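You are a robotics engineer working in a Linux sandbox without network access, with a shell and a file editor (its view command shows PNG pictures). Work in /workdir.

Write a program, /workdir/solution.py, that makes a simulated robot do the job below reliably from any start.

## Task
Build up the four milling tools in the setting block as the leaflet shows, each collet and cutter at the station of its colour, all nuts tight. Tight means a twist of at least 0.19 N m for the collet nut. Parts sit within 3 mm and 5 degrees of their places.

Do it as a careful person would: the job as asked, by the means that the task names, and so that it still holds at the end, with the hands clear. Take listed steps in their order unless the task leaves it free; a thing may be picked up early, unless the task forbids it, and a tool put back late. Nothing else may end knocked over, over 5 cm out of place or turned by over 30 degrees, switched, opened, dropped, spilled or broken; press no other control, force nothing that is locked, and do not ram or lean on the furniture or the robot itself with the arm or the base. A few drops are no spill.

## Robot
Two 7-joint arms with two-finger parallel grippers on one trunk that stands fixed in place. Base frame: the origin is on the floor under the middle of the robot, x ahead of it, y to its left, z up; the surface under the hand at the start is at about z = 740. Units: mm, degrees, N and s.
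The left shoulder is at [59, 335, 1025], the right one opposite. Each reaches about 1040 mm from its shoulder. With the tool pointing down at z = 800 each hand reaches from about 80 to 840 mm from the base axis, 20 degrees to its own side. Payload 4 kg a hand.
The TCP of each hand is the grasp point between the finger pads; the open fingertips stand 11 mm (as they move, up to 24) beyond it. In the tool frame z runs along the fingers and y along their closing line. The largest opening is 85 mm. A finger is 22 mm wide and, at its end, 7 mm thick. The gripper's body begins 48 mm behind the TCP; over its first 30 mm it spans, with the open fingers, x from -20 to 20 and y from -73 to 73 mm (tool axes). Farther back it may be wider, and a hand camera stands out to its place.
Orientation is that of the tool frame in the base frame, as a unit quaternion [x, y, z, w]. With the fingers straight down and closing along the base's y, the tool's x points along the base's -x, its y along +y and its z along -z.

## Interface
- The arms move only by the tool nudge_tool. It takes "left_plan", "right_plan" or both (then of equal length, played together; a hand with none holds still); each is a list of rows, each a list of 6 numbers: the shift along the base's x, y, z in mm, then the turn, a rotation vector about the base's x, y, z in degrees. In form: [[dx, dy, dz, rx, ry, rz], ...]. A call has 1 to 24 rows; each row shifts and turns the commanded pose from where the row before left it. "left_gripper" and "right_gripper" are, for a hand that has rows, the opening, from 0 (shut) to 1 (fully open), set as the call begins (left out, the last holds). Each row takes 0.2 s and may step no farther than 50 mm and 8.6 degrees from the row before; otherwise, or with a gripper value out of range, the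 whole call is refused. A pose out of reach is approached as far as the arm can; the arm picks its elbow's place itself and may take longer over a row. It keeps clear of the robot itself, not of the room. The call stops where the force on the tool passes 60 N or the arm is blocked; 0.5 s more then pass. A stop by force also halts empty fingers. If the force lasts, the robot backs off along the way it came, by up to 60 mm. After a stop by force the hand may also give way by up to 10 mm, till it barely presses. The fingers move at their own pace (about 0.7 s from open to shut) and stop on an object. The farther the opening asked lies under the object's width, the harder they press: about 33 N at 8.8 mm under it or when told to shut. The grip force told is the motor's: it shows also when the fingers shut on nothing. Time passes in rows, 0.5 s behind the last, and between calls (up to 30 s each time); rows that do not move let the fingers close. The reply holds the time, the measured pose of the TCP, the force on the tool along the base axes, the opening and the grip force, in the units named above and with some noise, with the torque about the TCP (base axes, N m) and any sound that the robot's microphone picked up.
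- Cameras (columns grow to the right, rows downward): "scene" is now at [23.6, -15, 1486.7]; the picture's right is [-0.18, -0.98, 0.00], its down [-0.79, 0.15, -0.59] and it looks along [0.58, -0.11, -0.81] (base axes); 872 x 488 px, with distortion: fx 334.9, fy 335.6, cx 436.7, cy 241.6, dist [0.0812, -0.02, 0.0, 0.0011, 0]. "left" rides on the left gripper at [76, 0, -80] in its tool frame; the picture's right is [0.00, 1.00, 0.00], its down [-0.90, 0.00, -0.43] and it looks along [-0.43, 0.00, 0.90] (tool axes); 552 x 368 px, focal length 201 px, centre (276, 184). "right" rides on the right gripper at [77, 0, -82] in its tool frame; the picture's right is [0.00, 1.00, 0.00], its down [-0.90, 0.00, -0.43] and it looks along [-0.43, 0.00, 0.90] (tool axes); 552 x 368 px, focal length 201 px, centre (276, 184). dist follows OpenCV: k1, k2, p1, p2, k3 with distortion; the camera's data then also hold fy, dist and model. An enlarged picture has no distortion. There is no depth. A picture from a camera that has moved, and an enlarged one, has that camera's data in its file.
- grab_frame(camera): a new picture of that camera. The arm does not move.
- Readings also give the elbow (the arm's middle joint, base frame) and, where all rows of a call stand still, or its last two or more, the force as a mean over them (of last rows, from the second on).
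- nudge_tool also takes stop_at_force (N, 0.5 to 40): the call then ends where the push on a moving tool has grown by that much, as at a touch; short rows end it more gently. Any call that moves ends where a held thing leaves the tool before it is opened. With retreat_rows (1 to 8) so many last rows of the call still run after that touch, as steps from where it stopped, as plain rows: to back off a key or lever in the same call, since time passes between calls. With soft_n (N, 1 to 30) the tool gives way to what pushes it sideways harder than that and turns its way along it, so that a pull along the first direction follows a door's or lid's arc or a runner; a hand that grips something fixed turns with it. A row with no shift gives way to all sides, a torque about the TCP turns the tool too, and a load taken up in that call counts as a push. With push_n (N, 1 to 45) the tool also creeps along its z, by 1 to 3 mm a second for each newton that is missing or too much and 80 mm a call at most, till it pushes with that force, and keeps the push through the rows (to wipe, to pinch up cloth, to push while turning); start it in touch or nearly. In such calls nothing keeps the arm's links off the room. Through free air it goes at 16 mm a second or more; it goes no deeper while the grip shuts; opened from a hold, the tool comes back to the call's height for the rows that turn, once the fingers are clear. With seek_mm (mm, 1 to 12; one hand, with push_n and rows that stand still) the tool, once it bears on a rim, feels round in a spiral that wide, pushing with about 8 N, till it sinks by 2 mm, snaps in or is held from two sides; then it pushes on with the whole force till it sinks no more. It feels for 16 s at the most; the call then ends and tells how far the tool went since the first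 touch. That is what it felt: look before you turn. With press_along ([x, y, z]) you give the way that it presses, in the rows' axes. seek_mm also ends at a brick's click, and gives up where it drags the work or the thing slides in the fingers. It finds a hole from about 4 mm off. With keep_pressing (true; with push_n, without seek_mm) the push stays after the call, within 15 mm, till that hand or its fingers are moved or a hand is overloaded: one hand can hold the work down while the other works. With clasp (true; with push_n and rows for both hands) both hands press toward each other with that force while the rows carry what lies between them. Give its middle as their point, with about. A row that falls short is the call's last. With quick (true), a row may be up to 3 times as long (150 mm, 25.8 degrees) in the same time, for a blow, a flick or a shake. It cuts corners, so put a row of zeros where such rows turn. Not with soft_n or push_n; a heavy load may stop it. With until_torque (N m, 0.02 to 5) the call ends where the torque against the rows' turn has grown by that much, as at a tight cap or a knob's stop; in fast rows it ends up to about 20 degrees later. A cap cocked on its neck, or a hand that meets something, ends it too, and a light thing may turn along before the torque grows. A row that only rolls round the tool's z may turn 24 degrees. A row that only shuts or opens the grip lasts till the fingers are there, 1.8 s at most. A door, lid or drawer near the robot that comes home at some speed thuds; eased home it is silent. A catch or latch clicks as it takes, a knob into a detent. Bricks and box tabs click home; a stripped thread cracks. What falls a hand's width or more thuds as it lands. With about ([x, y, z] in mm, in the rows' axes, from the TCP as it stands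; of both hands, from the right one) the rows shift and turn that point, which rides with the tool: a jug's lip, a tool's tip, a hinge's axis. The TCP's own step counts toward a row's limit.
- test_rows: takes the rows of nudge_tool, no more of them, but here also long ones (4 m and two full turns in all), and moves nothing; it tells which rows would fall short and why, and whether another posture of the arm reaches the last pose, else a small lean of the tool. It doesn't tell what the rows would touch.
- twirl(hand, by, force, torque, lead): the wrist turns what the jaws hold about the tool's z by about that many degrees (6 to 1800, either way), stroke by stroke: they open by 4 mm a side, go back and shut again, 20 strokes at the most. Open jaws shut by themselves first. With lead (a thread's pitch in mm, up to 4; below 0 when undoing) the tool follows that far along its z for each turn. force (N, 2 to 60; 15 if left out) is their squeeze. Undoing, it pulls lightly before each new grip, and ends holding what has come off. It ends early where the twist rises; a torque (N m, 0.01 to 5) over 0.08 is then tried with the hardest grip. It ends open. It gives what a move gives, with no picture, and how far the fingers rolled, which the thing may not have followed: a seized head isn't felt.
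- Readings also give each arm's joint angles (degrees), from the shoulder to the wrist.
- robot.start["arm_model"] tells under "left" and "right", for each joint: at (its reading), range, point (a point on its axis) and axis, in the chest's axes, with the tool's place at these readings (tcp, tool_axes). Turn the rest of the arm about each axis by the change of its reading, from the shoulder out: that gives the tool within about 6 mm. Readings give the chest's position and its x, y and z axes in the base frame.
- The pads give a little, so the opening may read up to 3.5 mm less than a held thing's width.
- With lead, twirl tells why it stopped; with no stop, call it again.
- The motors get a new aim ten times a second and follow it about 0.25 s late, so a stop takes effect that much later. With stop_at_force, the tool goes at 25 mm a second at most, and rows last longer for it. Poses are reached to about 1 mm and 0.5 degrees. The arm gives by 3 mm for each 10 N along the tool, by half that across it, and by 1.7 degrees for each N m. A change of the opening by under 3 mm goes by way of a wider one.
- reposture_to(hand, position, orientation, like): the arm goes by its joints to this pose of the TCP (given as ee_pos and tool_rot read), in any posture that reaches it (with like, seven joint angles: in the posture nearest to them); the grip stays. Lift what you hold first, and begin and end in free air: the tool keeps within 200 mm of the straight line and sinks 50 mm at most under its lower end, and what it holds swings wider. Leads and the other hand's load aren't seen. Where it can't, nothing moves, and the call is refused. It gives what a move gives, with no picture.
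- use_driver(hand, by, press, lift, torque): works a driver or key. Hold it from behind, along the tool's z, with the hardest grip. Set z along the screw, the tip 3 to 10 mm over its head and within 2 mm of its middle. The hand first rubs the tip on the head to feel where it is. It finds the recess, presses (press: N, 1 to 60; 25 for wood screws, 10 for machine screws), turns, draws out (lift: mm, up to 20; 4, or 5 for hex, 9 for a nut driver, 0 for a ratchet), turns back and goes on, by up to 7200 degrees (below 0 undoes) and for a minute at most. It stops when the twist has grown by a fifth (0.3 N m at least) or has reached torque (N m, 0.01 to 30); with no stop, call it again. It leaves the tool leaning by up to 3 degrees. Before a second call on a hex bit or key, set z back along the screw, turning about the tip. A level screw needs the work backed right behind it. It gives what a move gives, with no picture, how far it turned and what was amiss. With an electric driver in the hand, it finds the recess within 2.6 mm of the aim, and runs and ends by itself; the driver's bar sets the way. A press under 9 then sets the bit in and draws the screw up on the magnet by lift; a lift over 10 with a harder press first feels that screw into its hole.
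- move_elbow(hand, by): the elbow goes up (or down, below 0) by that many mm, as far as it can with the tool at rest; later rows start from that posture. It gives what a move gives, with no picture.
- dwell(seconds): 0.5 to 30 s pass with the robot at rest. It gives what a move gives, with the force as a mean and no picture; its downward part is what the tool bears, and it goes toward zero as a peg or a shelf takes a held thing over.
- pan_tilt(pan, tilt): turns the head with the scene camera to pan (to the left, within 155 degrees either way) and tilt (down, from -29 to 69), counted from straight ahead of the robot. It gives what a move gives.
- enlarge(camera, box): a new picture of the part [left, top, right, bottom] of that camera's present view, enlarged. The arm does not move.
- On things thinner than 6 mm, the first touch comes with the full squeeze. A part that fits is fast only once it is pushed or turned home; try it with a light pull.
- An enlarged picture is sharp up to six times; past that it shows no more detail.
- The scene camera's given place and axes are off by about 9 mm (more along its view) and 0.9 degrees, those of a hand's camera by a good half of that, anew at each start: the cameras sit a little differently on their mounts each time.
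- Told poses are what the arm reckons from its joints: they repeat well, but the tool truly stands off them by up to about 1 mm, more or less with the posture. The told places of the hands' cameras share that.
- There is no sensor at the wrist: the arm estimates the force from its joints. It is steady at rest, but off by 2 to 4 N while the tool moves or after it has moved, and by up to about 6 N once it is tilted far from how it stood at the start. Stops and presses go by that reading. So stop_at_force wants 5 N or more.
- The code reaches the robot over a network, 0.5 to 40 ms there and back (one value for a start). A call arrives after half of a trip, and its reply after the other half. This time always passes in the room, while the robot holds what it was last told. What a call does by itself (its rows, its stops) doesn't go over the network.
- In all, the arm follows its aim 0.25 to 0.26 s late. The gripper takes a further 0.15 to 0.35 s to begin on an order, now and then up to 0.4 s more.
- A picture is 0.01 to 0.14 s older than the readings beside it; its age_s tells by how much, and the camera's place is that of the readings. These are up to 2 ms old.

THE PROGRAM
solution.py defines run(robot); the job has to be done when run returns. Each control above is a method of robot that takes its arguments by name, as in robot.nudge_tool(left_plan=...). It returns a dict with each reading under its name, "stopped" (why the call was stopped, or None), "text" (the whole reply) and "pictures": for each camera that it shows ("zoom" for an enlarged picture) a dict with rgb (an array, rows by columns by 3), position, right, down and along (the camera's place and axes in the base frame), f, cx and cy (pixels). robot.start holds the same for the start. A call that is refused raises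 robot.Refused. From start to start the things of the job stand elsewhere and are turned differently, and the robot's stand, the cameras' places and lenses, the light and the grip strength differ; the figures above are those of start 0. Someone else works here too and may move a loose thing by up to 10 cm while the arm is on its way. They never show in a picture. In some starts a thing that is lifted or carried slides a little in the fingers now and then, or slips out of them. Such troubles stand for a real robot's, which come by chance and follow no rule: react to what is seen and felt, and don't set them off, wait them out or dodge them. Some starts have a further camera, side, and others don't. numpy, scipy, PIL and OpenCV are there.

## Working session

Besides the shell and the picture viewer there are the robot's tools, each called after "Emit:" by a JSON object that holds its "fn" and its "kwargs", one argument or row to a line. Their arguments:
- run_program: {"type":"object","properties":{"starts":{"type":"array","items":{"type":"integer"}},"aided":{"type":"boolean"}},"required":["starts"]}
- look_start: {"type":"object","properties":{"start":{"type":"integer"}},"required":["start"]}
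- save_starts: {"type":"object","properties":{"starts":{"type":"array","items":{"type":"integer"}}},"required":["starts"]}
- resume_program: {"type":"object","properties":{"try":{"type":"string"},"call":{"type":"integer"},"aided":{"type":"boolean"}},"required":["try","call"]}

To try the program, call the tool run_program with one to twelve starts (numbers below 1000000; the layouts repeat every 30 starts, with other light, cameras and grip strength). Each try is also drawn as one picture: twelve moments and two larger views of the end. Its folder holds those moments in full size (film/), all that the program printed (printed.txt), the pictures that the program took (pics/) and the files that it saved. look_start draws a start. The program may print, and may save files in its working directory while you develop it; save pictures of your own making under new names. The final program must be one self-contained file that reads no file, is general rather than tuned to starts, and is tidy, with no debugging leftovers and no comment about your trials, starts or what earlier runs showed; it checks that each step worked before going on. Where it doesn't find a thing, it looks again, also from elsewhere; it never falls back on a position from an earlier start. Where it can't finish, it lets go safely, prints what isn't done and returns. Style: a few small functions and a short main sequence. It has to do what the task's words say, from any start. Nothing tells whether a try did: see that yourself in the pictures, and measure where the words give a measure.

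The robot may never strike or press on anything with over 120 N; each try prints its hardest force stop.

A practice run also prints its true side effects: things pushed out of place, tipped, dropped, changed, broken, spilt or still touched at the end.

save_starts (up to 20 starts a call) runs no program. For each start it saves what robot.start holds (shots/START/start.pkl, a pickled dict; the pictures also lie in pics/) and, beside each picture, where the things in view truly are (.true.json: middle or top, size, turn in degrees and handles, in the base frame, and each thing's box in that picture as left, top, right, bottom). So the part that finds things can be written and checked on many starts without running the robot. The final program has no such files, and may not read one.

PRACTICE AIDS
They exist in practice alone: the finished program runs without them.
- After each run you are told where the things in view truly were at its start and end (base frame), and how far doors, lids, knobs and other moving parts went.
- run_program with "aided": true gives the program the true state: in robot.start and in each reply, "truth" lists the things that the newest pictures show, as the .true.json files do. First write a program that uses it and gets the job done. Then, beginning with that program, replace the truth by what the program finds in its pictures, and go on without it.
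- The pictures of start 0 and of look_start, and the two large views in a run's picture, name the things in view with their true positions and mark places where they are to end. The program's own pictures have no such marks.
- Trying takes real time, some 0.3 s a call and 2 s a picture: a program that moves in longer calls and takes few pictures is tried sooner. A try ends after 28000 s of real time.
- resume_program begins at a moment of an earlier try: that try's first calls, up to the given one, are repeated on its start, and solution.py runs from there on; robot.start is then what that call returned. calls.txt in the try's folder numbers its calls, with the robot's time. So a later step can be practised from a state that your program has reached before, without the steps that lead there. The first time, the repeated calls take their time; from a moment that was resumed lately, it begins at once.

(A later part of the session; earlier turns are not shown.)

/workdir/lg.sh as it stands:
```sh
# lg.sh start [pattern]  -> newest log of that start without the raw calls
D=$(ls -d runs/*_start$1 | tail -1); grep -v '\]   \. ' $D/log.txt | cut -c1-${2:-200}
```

```bash
cd /workdir; for s in 2 3 8; do echo == $s; tail -n +28 runs/012_start$s/log.txt | grep -v ' S ' | cut -c1-220; done; echo == 9; bash lg.sh 9 | tail -32
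```

```text
== 2
[76 48] BLOCK [ 629.7 -250.8  779. ] -0.04893380428778991
[77 48] PLAN holder steel left [899.3 147.7 812.9 -20.   40. ] [ 626.8 -131.7  826.1  -59.3   40. ] seat
[78 84]   . nudge l 24 [ 498.6 -372.2 -140.7] {'left_gripper': 0.54} -> [898.1 147.8 859.2] F [-0.7  0.5  2.5] w 46.4  
[79 84]  M 0 sight holder q 0.79 p 0.79 moved [-1.8  0.1  0.6] at [903.1 145.7 740.4] err [-0.9  0.7  0.9] tilt 0.0/0 yaw 0.3
[80 86]   . nudge l 4 [-0.6 -0.1  2.3]  -> [898.1 148.  861.6] F [-0.5  1.4  1.9] w 46.4  
[81 89]   . nudge l 13 [  0.    0.  -48.1] {'stop_at_force': 9} -> [897.5 148.3 813.7] F [-0.5  0.2  1.9] w 46.4  
[82 90]   . nudge l 1 [0. 0. 0.] {'left_gripper': 0.0} -> [897.4 148.1 814. ] F [-0.4  0.7  2.1] w 31.3  
[83 93]   . nudge l 22 [-270.4 -279.5   50.6]  -> [767.  147.9 926.8] F [0.5 2.1 1.3] w 0.0 STOP ['stopped in row 9 (left hand): the held thing left the tool; the commanded pose is now the measured one']
[83 93] Traceback (most recent call last):
  File "solution.py", line 1122, in transfer
    gap = self.insert(arm, part, colour, put[3])
  File "solution.py", line 1068, in insert
    self.go(arm, raised(arm.pose_for(seat, yaw), over), part=part)
    ~~~~~~~^^^^^^^^^^^^^^^^^^^^^^^^^^^^^^^^^^^^^^^^^^^^^^^^^^^^^^^
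  File "solution.py", line 891, in go
    arm.move(*self.route(arm, arm.pose, pose, part), opening=opening)
    ~~~~~~~~^^^^^^^^^^^^^^^^^^^^^^^^^^^^^^^^^^^^^^^^^^^^^^^^^^^^^^^^^
  File "solution.py", line 642, in move
    stopped = self.nudge(self.rows_to(poses), opening)
  File "solution.py", line 623, in nudge
    raise Trouble(f"the {lost.kind} slipped out of the fingers")
<run_path>.Trouble: the holder slipped out of the fingers

During handling of the above exception, another exception occurred:

Traceback (most recent call last):
  File "solution.py", line 1260, in run
    try: _run(_Proxy(robot))
         ~~~~^^^^^^^^^^^^^^^
  File "solution.py", line 1181, in run
    job.fit_part(kind, colour)
    ~~~~~~~~~~~~^^^^^^^^^^^^^^
  File "solution.py", line 1144, in fit_part
    if self.transfer(part, colour):
       ~~~~~~~~~~~~~^^^^^^^^^^^^^^
  File "solution.py", line 1244, in g
    try: o = f(s, *a, **k)
             ~^^^^^^^^^^^^
  File "solution.py", line 1127, in transfer
    if apart(arm.place, put) > 20:
       ~~~~~^^^^^^^^^^^^^^^^
  File "solution.py", line 56, in apart
    return np.linalg.norm((a - b)[..., :2], axis=-1)
                           ~~^~~
ValueError: operands could not be broadcast together with shapes (3,) (5,) 

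[83 93] END real 226 cpu 36 MB 224
== 3
[76 49] BLOCK [ 679.5 -249.7  779. ] -0.048025625906593386
[77 49] PLAN holder steel left [635.6 214.9 814.1  30.   24. ] [ 677.2 -132.8  827.4  -50.2   24. ] seat
[78 82]   . nudge l 16 [ 236.3 -305.5 -140.9] {'left_gripper': 0.54} -> [635.1 213.9 859.7] F [-0.6 -1.5 -0.6] w 46.5  
[79 82]  M 0 sight holder q 0.83 p 0.89 moved [-1.2  0.1  0.2] at [637.7 216.8 739.9] err [-0.3 -0.2  0.4] tilt 0.0/0 yaw -0.3
[80 84]   . nudge l 2 [-0.7  1.   0.6]  -> [634.8 215.3 860.5] F [ 1.  -1.4 -1.1] w 46.5  
[81 86]   . nudge l 12 [  0.    0.  -46.2] {'stop_at_force': 9} -> [634.8 215.3 814.3] F [ 0.2 -1.2 -0.9] w 46.5  
[82 88]   . nudge l 1 [0. 0. 0.] {'left_gripper': 0.0} -> [634.9 215.2 814.5] F [ 1.1 -1.2 -1.2] w 30.8  
[83 91]   . nudge l 20 [  42.7 -348.4   51.1]  -> [654.5  52.8 910.6] F [ 0.3 -1.  -1.1] w 0.0 STOP ['heard: thud', 'stopped in row 11 (left hand): the held thing left the tool; the commanded pose is now the measured one
[83 91] Traceback (most recent call last):
  File "solution.py", line 1122, in transfer
    gap = self.insert(arm, part, colour, put[3])
  File "solution.py", line 1068, in insert
    self.go(arm, raised(arm.pose_for(seat, yaw), over), part=part)
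    ~~~~~~~^^^^^^^^^^^^^^^^^^^^^^^^^^^^^^^^^^^^^^^^^^^^^^^^^^^^^^^
  File "solution.py", line 891, in go
    arm.move(*self.route(arm, arm.pose, pose, part), opening=opening)
    ~~~~~~~~^^^^^^^^^^^^^^^^^^^^^^^^^^^^^^^^^^^^^^^^^^^^^^^^^^^^^^^^^
  File "solution.py", line 642, in move
    stopped = self.nudge(self.rows_to(poses), opening)
  File "solution.py", line 623, in nudge
    raise Trouble(f"the {lost.kind} slipped out of the fingers")
<run_path>.Trouble: the holder slipped out of the fingers

During handling of the above exception, another exception occurred:

Traceback (most recent call last):
  File "solution.py", line 1260, in run
    try: _run(_Proxy(robot))
         ~~~~^^^^^^^^^^^^^^^
  File "solution.py", line 1181, in run
    job.fit_part(kind, colour)
    ~~~~~~~~~~~~^^^^^^^^^^^^^^
  File "solution.py", line 1144, in fit_part
    if self.transfer(part, colour):
       ~~~~~~~~~~~~~^^^^^^^^^^^^^^
  File "solution.py", line 1244, in g
    try: o = f(s, *a, **k)
             ~^^^^^^^^^^^^
  File "solution.py", line 1127, in transfer
    if apart(arm.place, put) > 20:
       ~~~~~^^^^^^^^^^^^^^^^
  File "solution.py", line 56, in apart
    return np.linalg.norm((a - b)[..., :2], axis=-1)
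                           ~~^~~
ValueError: operands could not be broadcast together with shapes (3,) (5,) 

[83 91] END real 216 cpu 31 MB 308
== 8
[76 49] BLOCK [ 581.5 -199.   779. ] 0.005644003964457728
[77 49] PLAN holder steel left [719.8 279.7 814.9 -10.    8. ] [581.2 -83.8 828.1 -76.1   8. ] seat
[78 83]   . nudge l 16 [ 321.2 -240.3 -141.9] {'left_gripper': 0.54} -> [720.7 280.2 858.5] F [ 0.5 -1.1  2.8] w 46.4  
[79 83]  M 0 sight holder q 0.71 p 0.73 moved [-0.6 -0.2  0.6] at [720.4 279.3 740.3] err [ 0.4 -0.7  0.8] tilt 0.0/0 yaw -0.2
[80 85]   . nudge l 2 [-1.5 -0.7  0.9]  -> [719.8 278.9 860.2] F [-0.2 -0.8  1.5] w 46.4  
[81 88]   . nudge l 12 [  0.    0.  -44.8] {'stop_at_force': 9} -> [719.1 278.9 815.1] F [ 0.3 -1.9  1.1] w 46.4  
[82 89]   . nudge l 1 [0. 0. 0.] {'left_gripper': 0.0} -> [718.9 279.2 815.5] F [0.1 0.3 1.3] w 32.1  
[83 91]   . nudge l 24 [-137.8 -362.8   50.7]  -> [691.  279.5 950.5] F [0.5 0.8 1.6] w 0.0 STOP ['stopped in row 8 (left hand): the held thing left the tool; the commanded pose is now the measured one']
[83 91] Traceback (most recent call last):
  File "solution.py", line 1122, in transfer
    gap = self.insert(arm, part, colour, put[3])
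  File "solution.py", line 1068, in insert
    self.go(arm, raised(arm.pose_for(seat, yaw), over), part=part)
    ~~~~~~~^^^^^^^^^^^^^^^^^^^^^^^^^^^^^^^^^^^^^^^^^^^^^^^^^^^^^^^
  File "solution.py", line 891, in go
    arm.move(*self.route(arm, arm.pose, pose, part), opening=opening)
    ~~~~~~~~^^^^^^^^^^^^^^^^^^^^^^^^^^^^^^^^^^^^^^^^^^^^^^^^^^^^^^^^^
  File "solution.py", line 642, in move
    stopped = self.nudge(self.rows_to(poses), opening)
  File "solution.py", line 623, in nudge
    raise Trouble(f"the {lost.kind} slipped out of the fingers")
<run_path>.Trouble: the holder slipped out of the fingers

During handling of the above exception, another exception occurred:

Traceback (most recent call last):
  File "solution.py", line 1260, in run
    try: _run(_Proxy(robot))
         ~~~~^^^^^^^^^^^^^^^
  File "solution.py", line 1181, in run
    job.fit_part(kind, colour)
    ~~~~~~~~~~~~^^^^^^^^^^^^^^
  File "solution.py", line 1144, in fit_part
    if self.transfer(part, colour):
       ~~~~~~~~~~~~~^^^^^^^^^^^^^^
  File "solution.py", line 1244, in g
    try: o = f(s, *a, **k)
             ~^^^^^^^^^^^^
  File "solution.py", line 1127, in transfer
    if apart(arm.place, put) > 20:
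       ~~~~~^^^^^^^^^^^^^^^^
  File "solution.py", line 56, in apart
    return np.linalg.norm((a - b)[..., :2], axis=-1)
                           ~~^~~
ValueError: operands could not be broadcast together with shapes (3,) (5,) 

[83 91] END real 230 cpu 42 MB 289
== 9
    arm.move(*self.route(arm, arm.pose, pose, part), opening=opening)
    ~~~~~~~~^^^^^^^^^^^^^^^^^^^^^^^^^^^^^^^^^^^^^^^^^^^^^^^^^^^^^^^^^
  File "solution.py", line 642, in move
    stopped = self.nudge(self.rows_to(poses), opening)
  File "solution.py", line 623, in nudge
    raise Trouble(f"the {lost.kind} slipped out of the fingers")
<run_path>.Trouble: the holder slipped out of the fingers

During handling of the above exception, another exception occurred:

Traceback (most recent call last):
  File "solution.py", line 1260, in run
    try: _run(_Proxy(robot))
         ~~~~^^^^^^^^^^^^^^^
  File "solution.py", line 1181, in run
    job.fit_part(kind, colour)
    ~~~~~~~~~~~~^^^^^^^^^^^^^^
  File "solution.py", line 1144, in fit_part
    if self.transfer(part, colour):
       ~~~~~~~~~~~~~^^^^^^^^^^^^^^
  File "solution.py", line 1244, in g
    try: o = f(s, *a, **k)
             ~^^^^^^^^^^^^
  File "solution.py", line 1127, in transfer
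    if apart(arm.place, put) > 20:
       ~~~~~^^^^^^^^^^^^^^^^
  File "solution.py", line 56, in apart
    return np.linalg.norm((a - b)[..., :2], axis=-1)
                           ~~^~~
ValueError: operands could not be broadcast together with shapes (3,) (5,) 

[117 143] END real 325 cpu 41 MB 317
```

View /workdir/runs/012_start3/film.png

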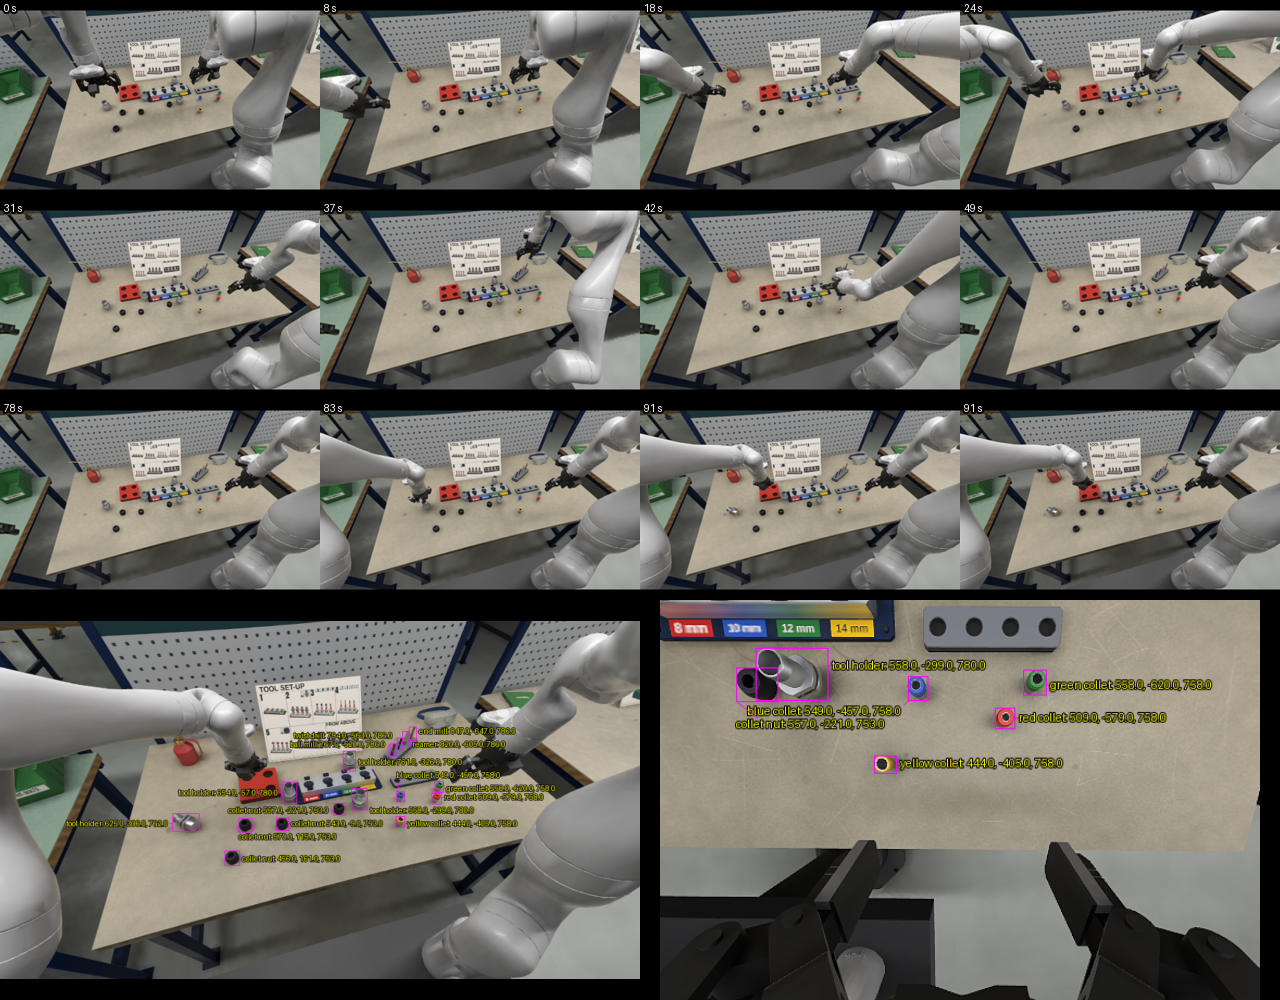

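```bash
cd /workdir && bash lg.sh 1 190 | head -48; grep -n -B6 -A2 'X \|did not' runs/012_start1/log.txt | cut -c1-230 | head -60
```

```text
[4 9] MOUNT [6.39, -1.97, -0.88, 0.6, 0.19, -0.38] 0.87
[8 19] MOUNT [2.28, 2.86, -3.67, 0.07, 0.0, 0.03] 0.82
[76 52]  S holder steel 1 1.20@637,247 1.10@476,-100 1.07@707,-232 0.74@834,150 0.24@429,263 0.20@533,-418
[76 52]  S nut black 1 1.27@464,90 1.19@368,88 1.19@390,-5 0.85@430,269 0.41@690,139 0.28@590,-555
[76 52]  S collet red 1 1.16@627,-605 0.15@803,-305 0.09@803,-277
[76 52]  S collet blue 1 1.23@597,-493 0.19@601,-373 0.18@626,-372
[76 52]  S collet green 1 1.09@591,-551
[76 52]  S collet yellow 1 1.25@375,-482 0.13@797,-402 0.10@796,-379
[76 52]  S cutter red 1 0.86@681,-413 0.12@517,-79 0.11@516,-30
[76 52]  S cutter blue 1 0.86@673,-512 0.53@599,-496 0.32@679,-361
[76 52]  S cutter green 1 0.80@685,-360 0.47@593,-548 0.13@517,-281
[76 52]  S cutter yellow 1 0.60@379,-486 0.58@676,-463 0.22@379,-456
[76 52] BLOCK [ 579.8 -200.5  779. ] -0.20632790623800723
[77 52] PLAN holder steel left [636.4 247.5 814.5 -40.    8. ] [579.2 -85.6 828.1 -44.1   8. ] seat
[79 85]  M 0 sight holder q 0.69 p 1.00 moved [-1.5 -0.3  0.6] at [636.  246.4 740. ] err [-0.  -0.6  0.5] tilt 0.0/0 yaw -0.6
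[84 97]  M 1 check_load holder q 0.59 p 0.74 moved [-0.2 -0.6 -0.1] at [580.7 -87.4 790.9] err [-0.8 -0.1  0.4] tilt 0.9/0 yaw 0.1
[85 97]  M 2 check_station block q 0.72 p 0.00 moved [ 0.2 -0.7  0.2] at [ 580.  -201.1  779.2] 
[87 101]  gap 0.4
[90 103]  M 3 seated holder q 0.77 p 1.00 moved [ 0.6 -0.2 -0.2] at [580.6 -87.3 752.8] err [ 0.4 -1.   0.3] tilt 0.6/0 yaw -0.4
[90 103] DONE holder red
[91 103] PLAN holder steel left [830.4 150.7 813.1 -10.   24. ] [ 579.6 -159.4  827.4  -83.7   24. ] seat
[93 109]  M 4 sight holder q -0.00 p 0.00 moved [0.6 0.4 0. ] at [834.6 150.4 738.6] err [47.6 71.4 -0.9] tilt 0.0/0 yaw -5.4
[93 109] X transfer the holder is not where it was
[96 118] PLAN holder steel right [476.5 -99.5 815.   80.    0. ] [ 580.  -239.1  828.2    0.7    0. ] seat
[98 123]  M 5 sight holder q 0.66 p 0.76 moved [-0.1 -0.4  0.7] at [476.4 -99.9 740.5] err [-0.6 -0.9  1. ] tilt 0.0/0 yaw 0.4
[103 133]  M 6 check_load holder q 0.59 p 0.49 moved [-0.2 -0.   0.4] at [ 580.6 -239.2  791.1] err [-0.7 -0.2  0.6] tilt 0.4/0 yaw 0.2
[104 133]  M 7 check_station block q 0.82 p 0.00 moved [-0.3  1.   0.2] at [ 579.7 -200.2  779.2] 
[108 139]  gap 1.0
[111 142]  M 8 seated holder q 0.69 p 0.68 moved [ 0.1 -0.3  0.1] at [ 579.8 -238.5  753.1] err [-0.3 -0.5  0.6] tilt 0.2/0 yaw -0.1
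[111 142] DONE holder green
[112 142] PLAN holder steel right [ 706.2 -233.1  814.3   50.     8. ] [ 578.4 -314.2  828.1    3.4    8. ] seat
[114 147]  M 9 sight holder q 0.75 p 1.00 moved [ 0.2 -2.2  1.2] at [ 707.2 -234.4  740.4] err [-0.8 -0.4  0.9] tilt 0.0/0 yaw 0.4
[119 158]  M 10 check_load holder q 0.54 p 0.27 moved [ 0.2 -0.1  0.5] at [ 578.9 -314.   790.7] err [-1.1 -0.4  1.2] tilt 0.6/1 yaw 0.5
[120 158]  M 11 check_station block q 0.30 p 0.00 moved [ 0.1 -0.1 -0.1] at [ 579.8 -200.3  778.9] 
[124 164]  gap 0.9
[127 167]  M 12 seated holder q 0.68 p 0.61 moved [ 0.2 -0.2  0.3] at [ 579.7 -314.4  753.3] err [-0.5 -0.5  0.8] tilt 0.3/0 yaw -5.1
[127 167] DONE holder yellow
[128 167] PLAN collet red right [ 626.9 -604.9  783.9   30.     0. ] [580.  -87.1 854.4  30.    0. ] seat
[130 172]  M 13 sight collet q 0.72 p 0.93 moved [-0.6  0.1  0.5] at [ 626.3 -604.8  740. ] err [-0.7 -0.8  0.5] tilt 0.0/0
[135 183]  M 14 check_load collet q 0.67 p 0.86 moved [ 0.3 -0.   0.9] at [580.2 -87.3 846.7] err [-0.7 -0.4  1.2] tilt 0.5/0
[136 183]  M 15 check_station holder q 0.70 p 0.87 moved [0.1 0.2 0.6] at [580.1 -86.9 753.6] err [ 0.1 -0.9  1.1] tilt 0.0/0 yaw -0.4
[140 188]  gap 4.0
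[143 190]  M 16 seated collet q 0.78 p 0.96 moved [-0.1  0.4  0.5] at [580.  -86.5 810.5] err [ 0.  -0.5  1. ] tilt 0.1/0
[143 190] DONE collet red
[144 190] PLAN collet green right [ 588.5 -552.   785.3   20.     8. ] [ 577.7 -239.3  855.7   30.     8. ] seat
[146 196]  M 17 sight collet q 0.67 p 0.80 moved [-1.  -0.2  0.5] at [ 589.7 -551.4  740.1] err [-1.3 -0.4  0.6] tilt 0.0/0
[151 205]  M 18 check_load collet q 0.58 p 0.58 moved [0.1 0.2 0.2] at [ 580.4 -238.4  846.5] err [-0.7 -0.4  0. ] tilt 0.1/0
[152 205]  M 19 check_station holder q 0.66 p 0.87 moved [ 0.1 -0.5  0.4] at [ 579.8 -238.7  753.4] err [-0.2 -0.7  0.9] tilt 0.0/0 yaw -0.1
44-[89 103]   . nudge l 3 [ 0.   0.  43.9]  -> [579.5 -86.1 870.1] F [ 0.5 -0.3  0. ] w 44.5  
45-[90 103]  M 3 seated holder q 0.77 p 1.00 moved [ 0.6 -0.2 -0.2] at [580.6 -87.3 752.8] err [ 0.4 -1.   0.3] tilt 0.6/0 yaw -0.4
46-[90 103] DONE holder red
47-[91 103] PLAN holder steel left [830.4 150.7 813.1 -10.   24. ] [ 579.6 -159.4  827.4  -83.7   24. ] seat
48-[92 109]   . nudge l 18 [250.9 236.8 -11. ] {'left_gripper': 0.54} -> [830.6 151.1 859.9] F [-0.8 -0.5 -0.3] w 46.4  
49-[93 109]  M 4 sight holder q -0.00 p 0.00 moved [0.6 0.4 0. ] at [834.6 150.4 738.6] err [47.6 71.4 -0.9] tilt 0.0/0 yaw -5.4
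50:[93 109] X transfer the holder is not where it was
51-[94 114]   . nudge l 21 [-430.6  368.9  140.1]  -> [399.4 519.4 999.6] F [-0.2 -0.6 -1.1] w 46.4  
52-[95 118]   . nudge r 18 [170.8 670.3 -19.2] {'right_gripper': 1.0} -> [523.4 -35.6 986.5] F [-1.   0.9  2.3] w 85.0  ['right hand out of reach, approached as far as the arm can: row 13 (row 13: joint 1 at its end (1 is at the s
```

```bash
cd /workdir && for s in 1 5 6 9 13; do echo == $s; grep "gripper': 0.0}" runs/012_start$s/log.txt | awk '{printf "%s ", $NF=="" ? $(NF-1) : $NF}'; echo; done; grep -n 'slipped\|left the tool' runs/012_start*/log.txt | cut -c1-250 | grep nudge
```

```text
== 1
31.6 32.0 32.0 23.8 24.6 24.6 8.2 12.1 14.0 40.2 39.8 40.2 
== 5
30.4 31.6 31.6 30.4 30.4 24.4 24.4 24.1 24.4 23.7 8.1 10.0 12.0 14.0 38.7 40.0 39.3 38.7 
== 6
30.4 31.2 30.4 31.9 23.6 23.9 23.9 23.9 8.0 9.9 12.2 14.1 39.9 38.8 39.5 39.5 
== 9
32.0 32.0 31.2 
== 13
30.8 31.5 31.2 32.0 24.5 24.5 23.5 23.5 8.0 10.0 12.0 14.0 40.0 40.0 40.0 
runs/012_start2/log.txt:38:[83 93]   . nudge l 22 [-270.4 -279.5   50.6]  -> [767.  147.9 926.8] F [0.5 2.1 1.3] w 0.0 STOP ['stopped in row 9 (left hand): the held thing left the tool; the commanded pose is now the measured one']
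runs/012_start3/log.txt:37:[83 91]   . nudge l 20 [  42.7 -348.4   51.1]  -> [654.5  52.8 910.6] F [ 0.3 -1.  -1.1] w 0.0 STOP ['heard: thud', 'stopped in row 11 (left hand): the held thing left the tool; the commanded pose is now the measured one']
runs/012_start8/log.txt:38:[83 91]   . nudge l 24 [-137.8 -362.8   50.7]  -> [691.  279.5 950.5] F [0.5 0.8 1.6] w 0.0 STOP ['stopped in row 8 (left hand): the held thing left the tool; the commanded pose is now the measured one']
runs/012_start9/log.txt:75:[117 143]   . nudge r 11 [ 148.  -101.7   50.2]  -> [ 623.3 -201.   898.2] F [ 1.7 -1.6 -0.4] w 0.0 STOP ['stopped in row 8 (right hand): the held thing left the tool; the commanded pose is now the measured one']
```

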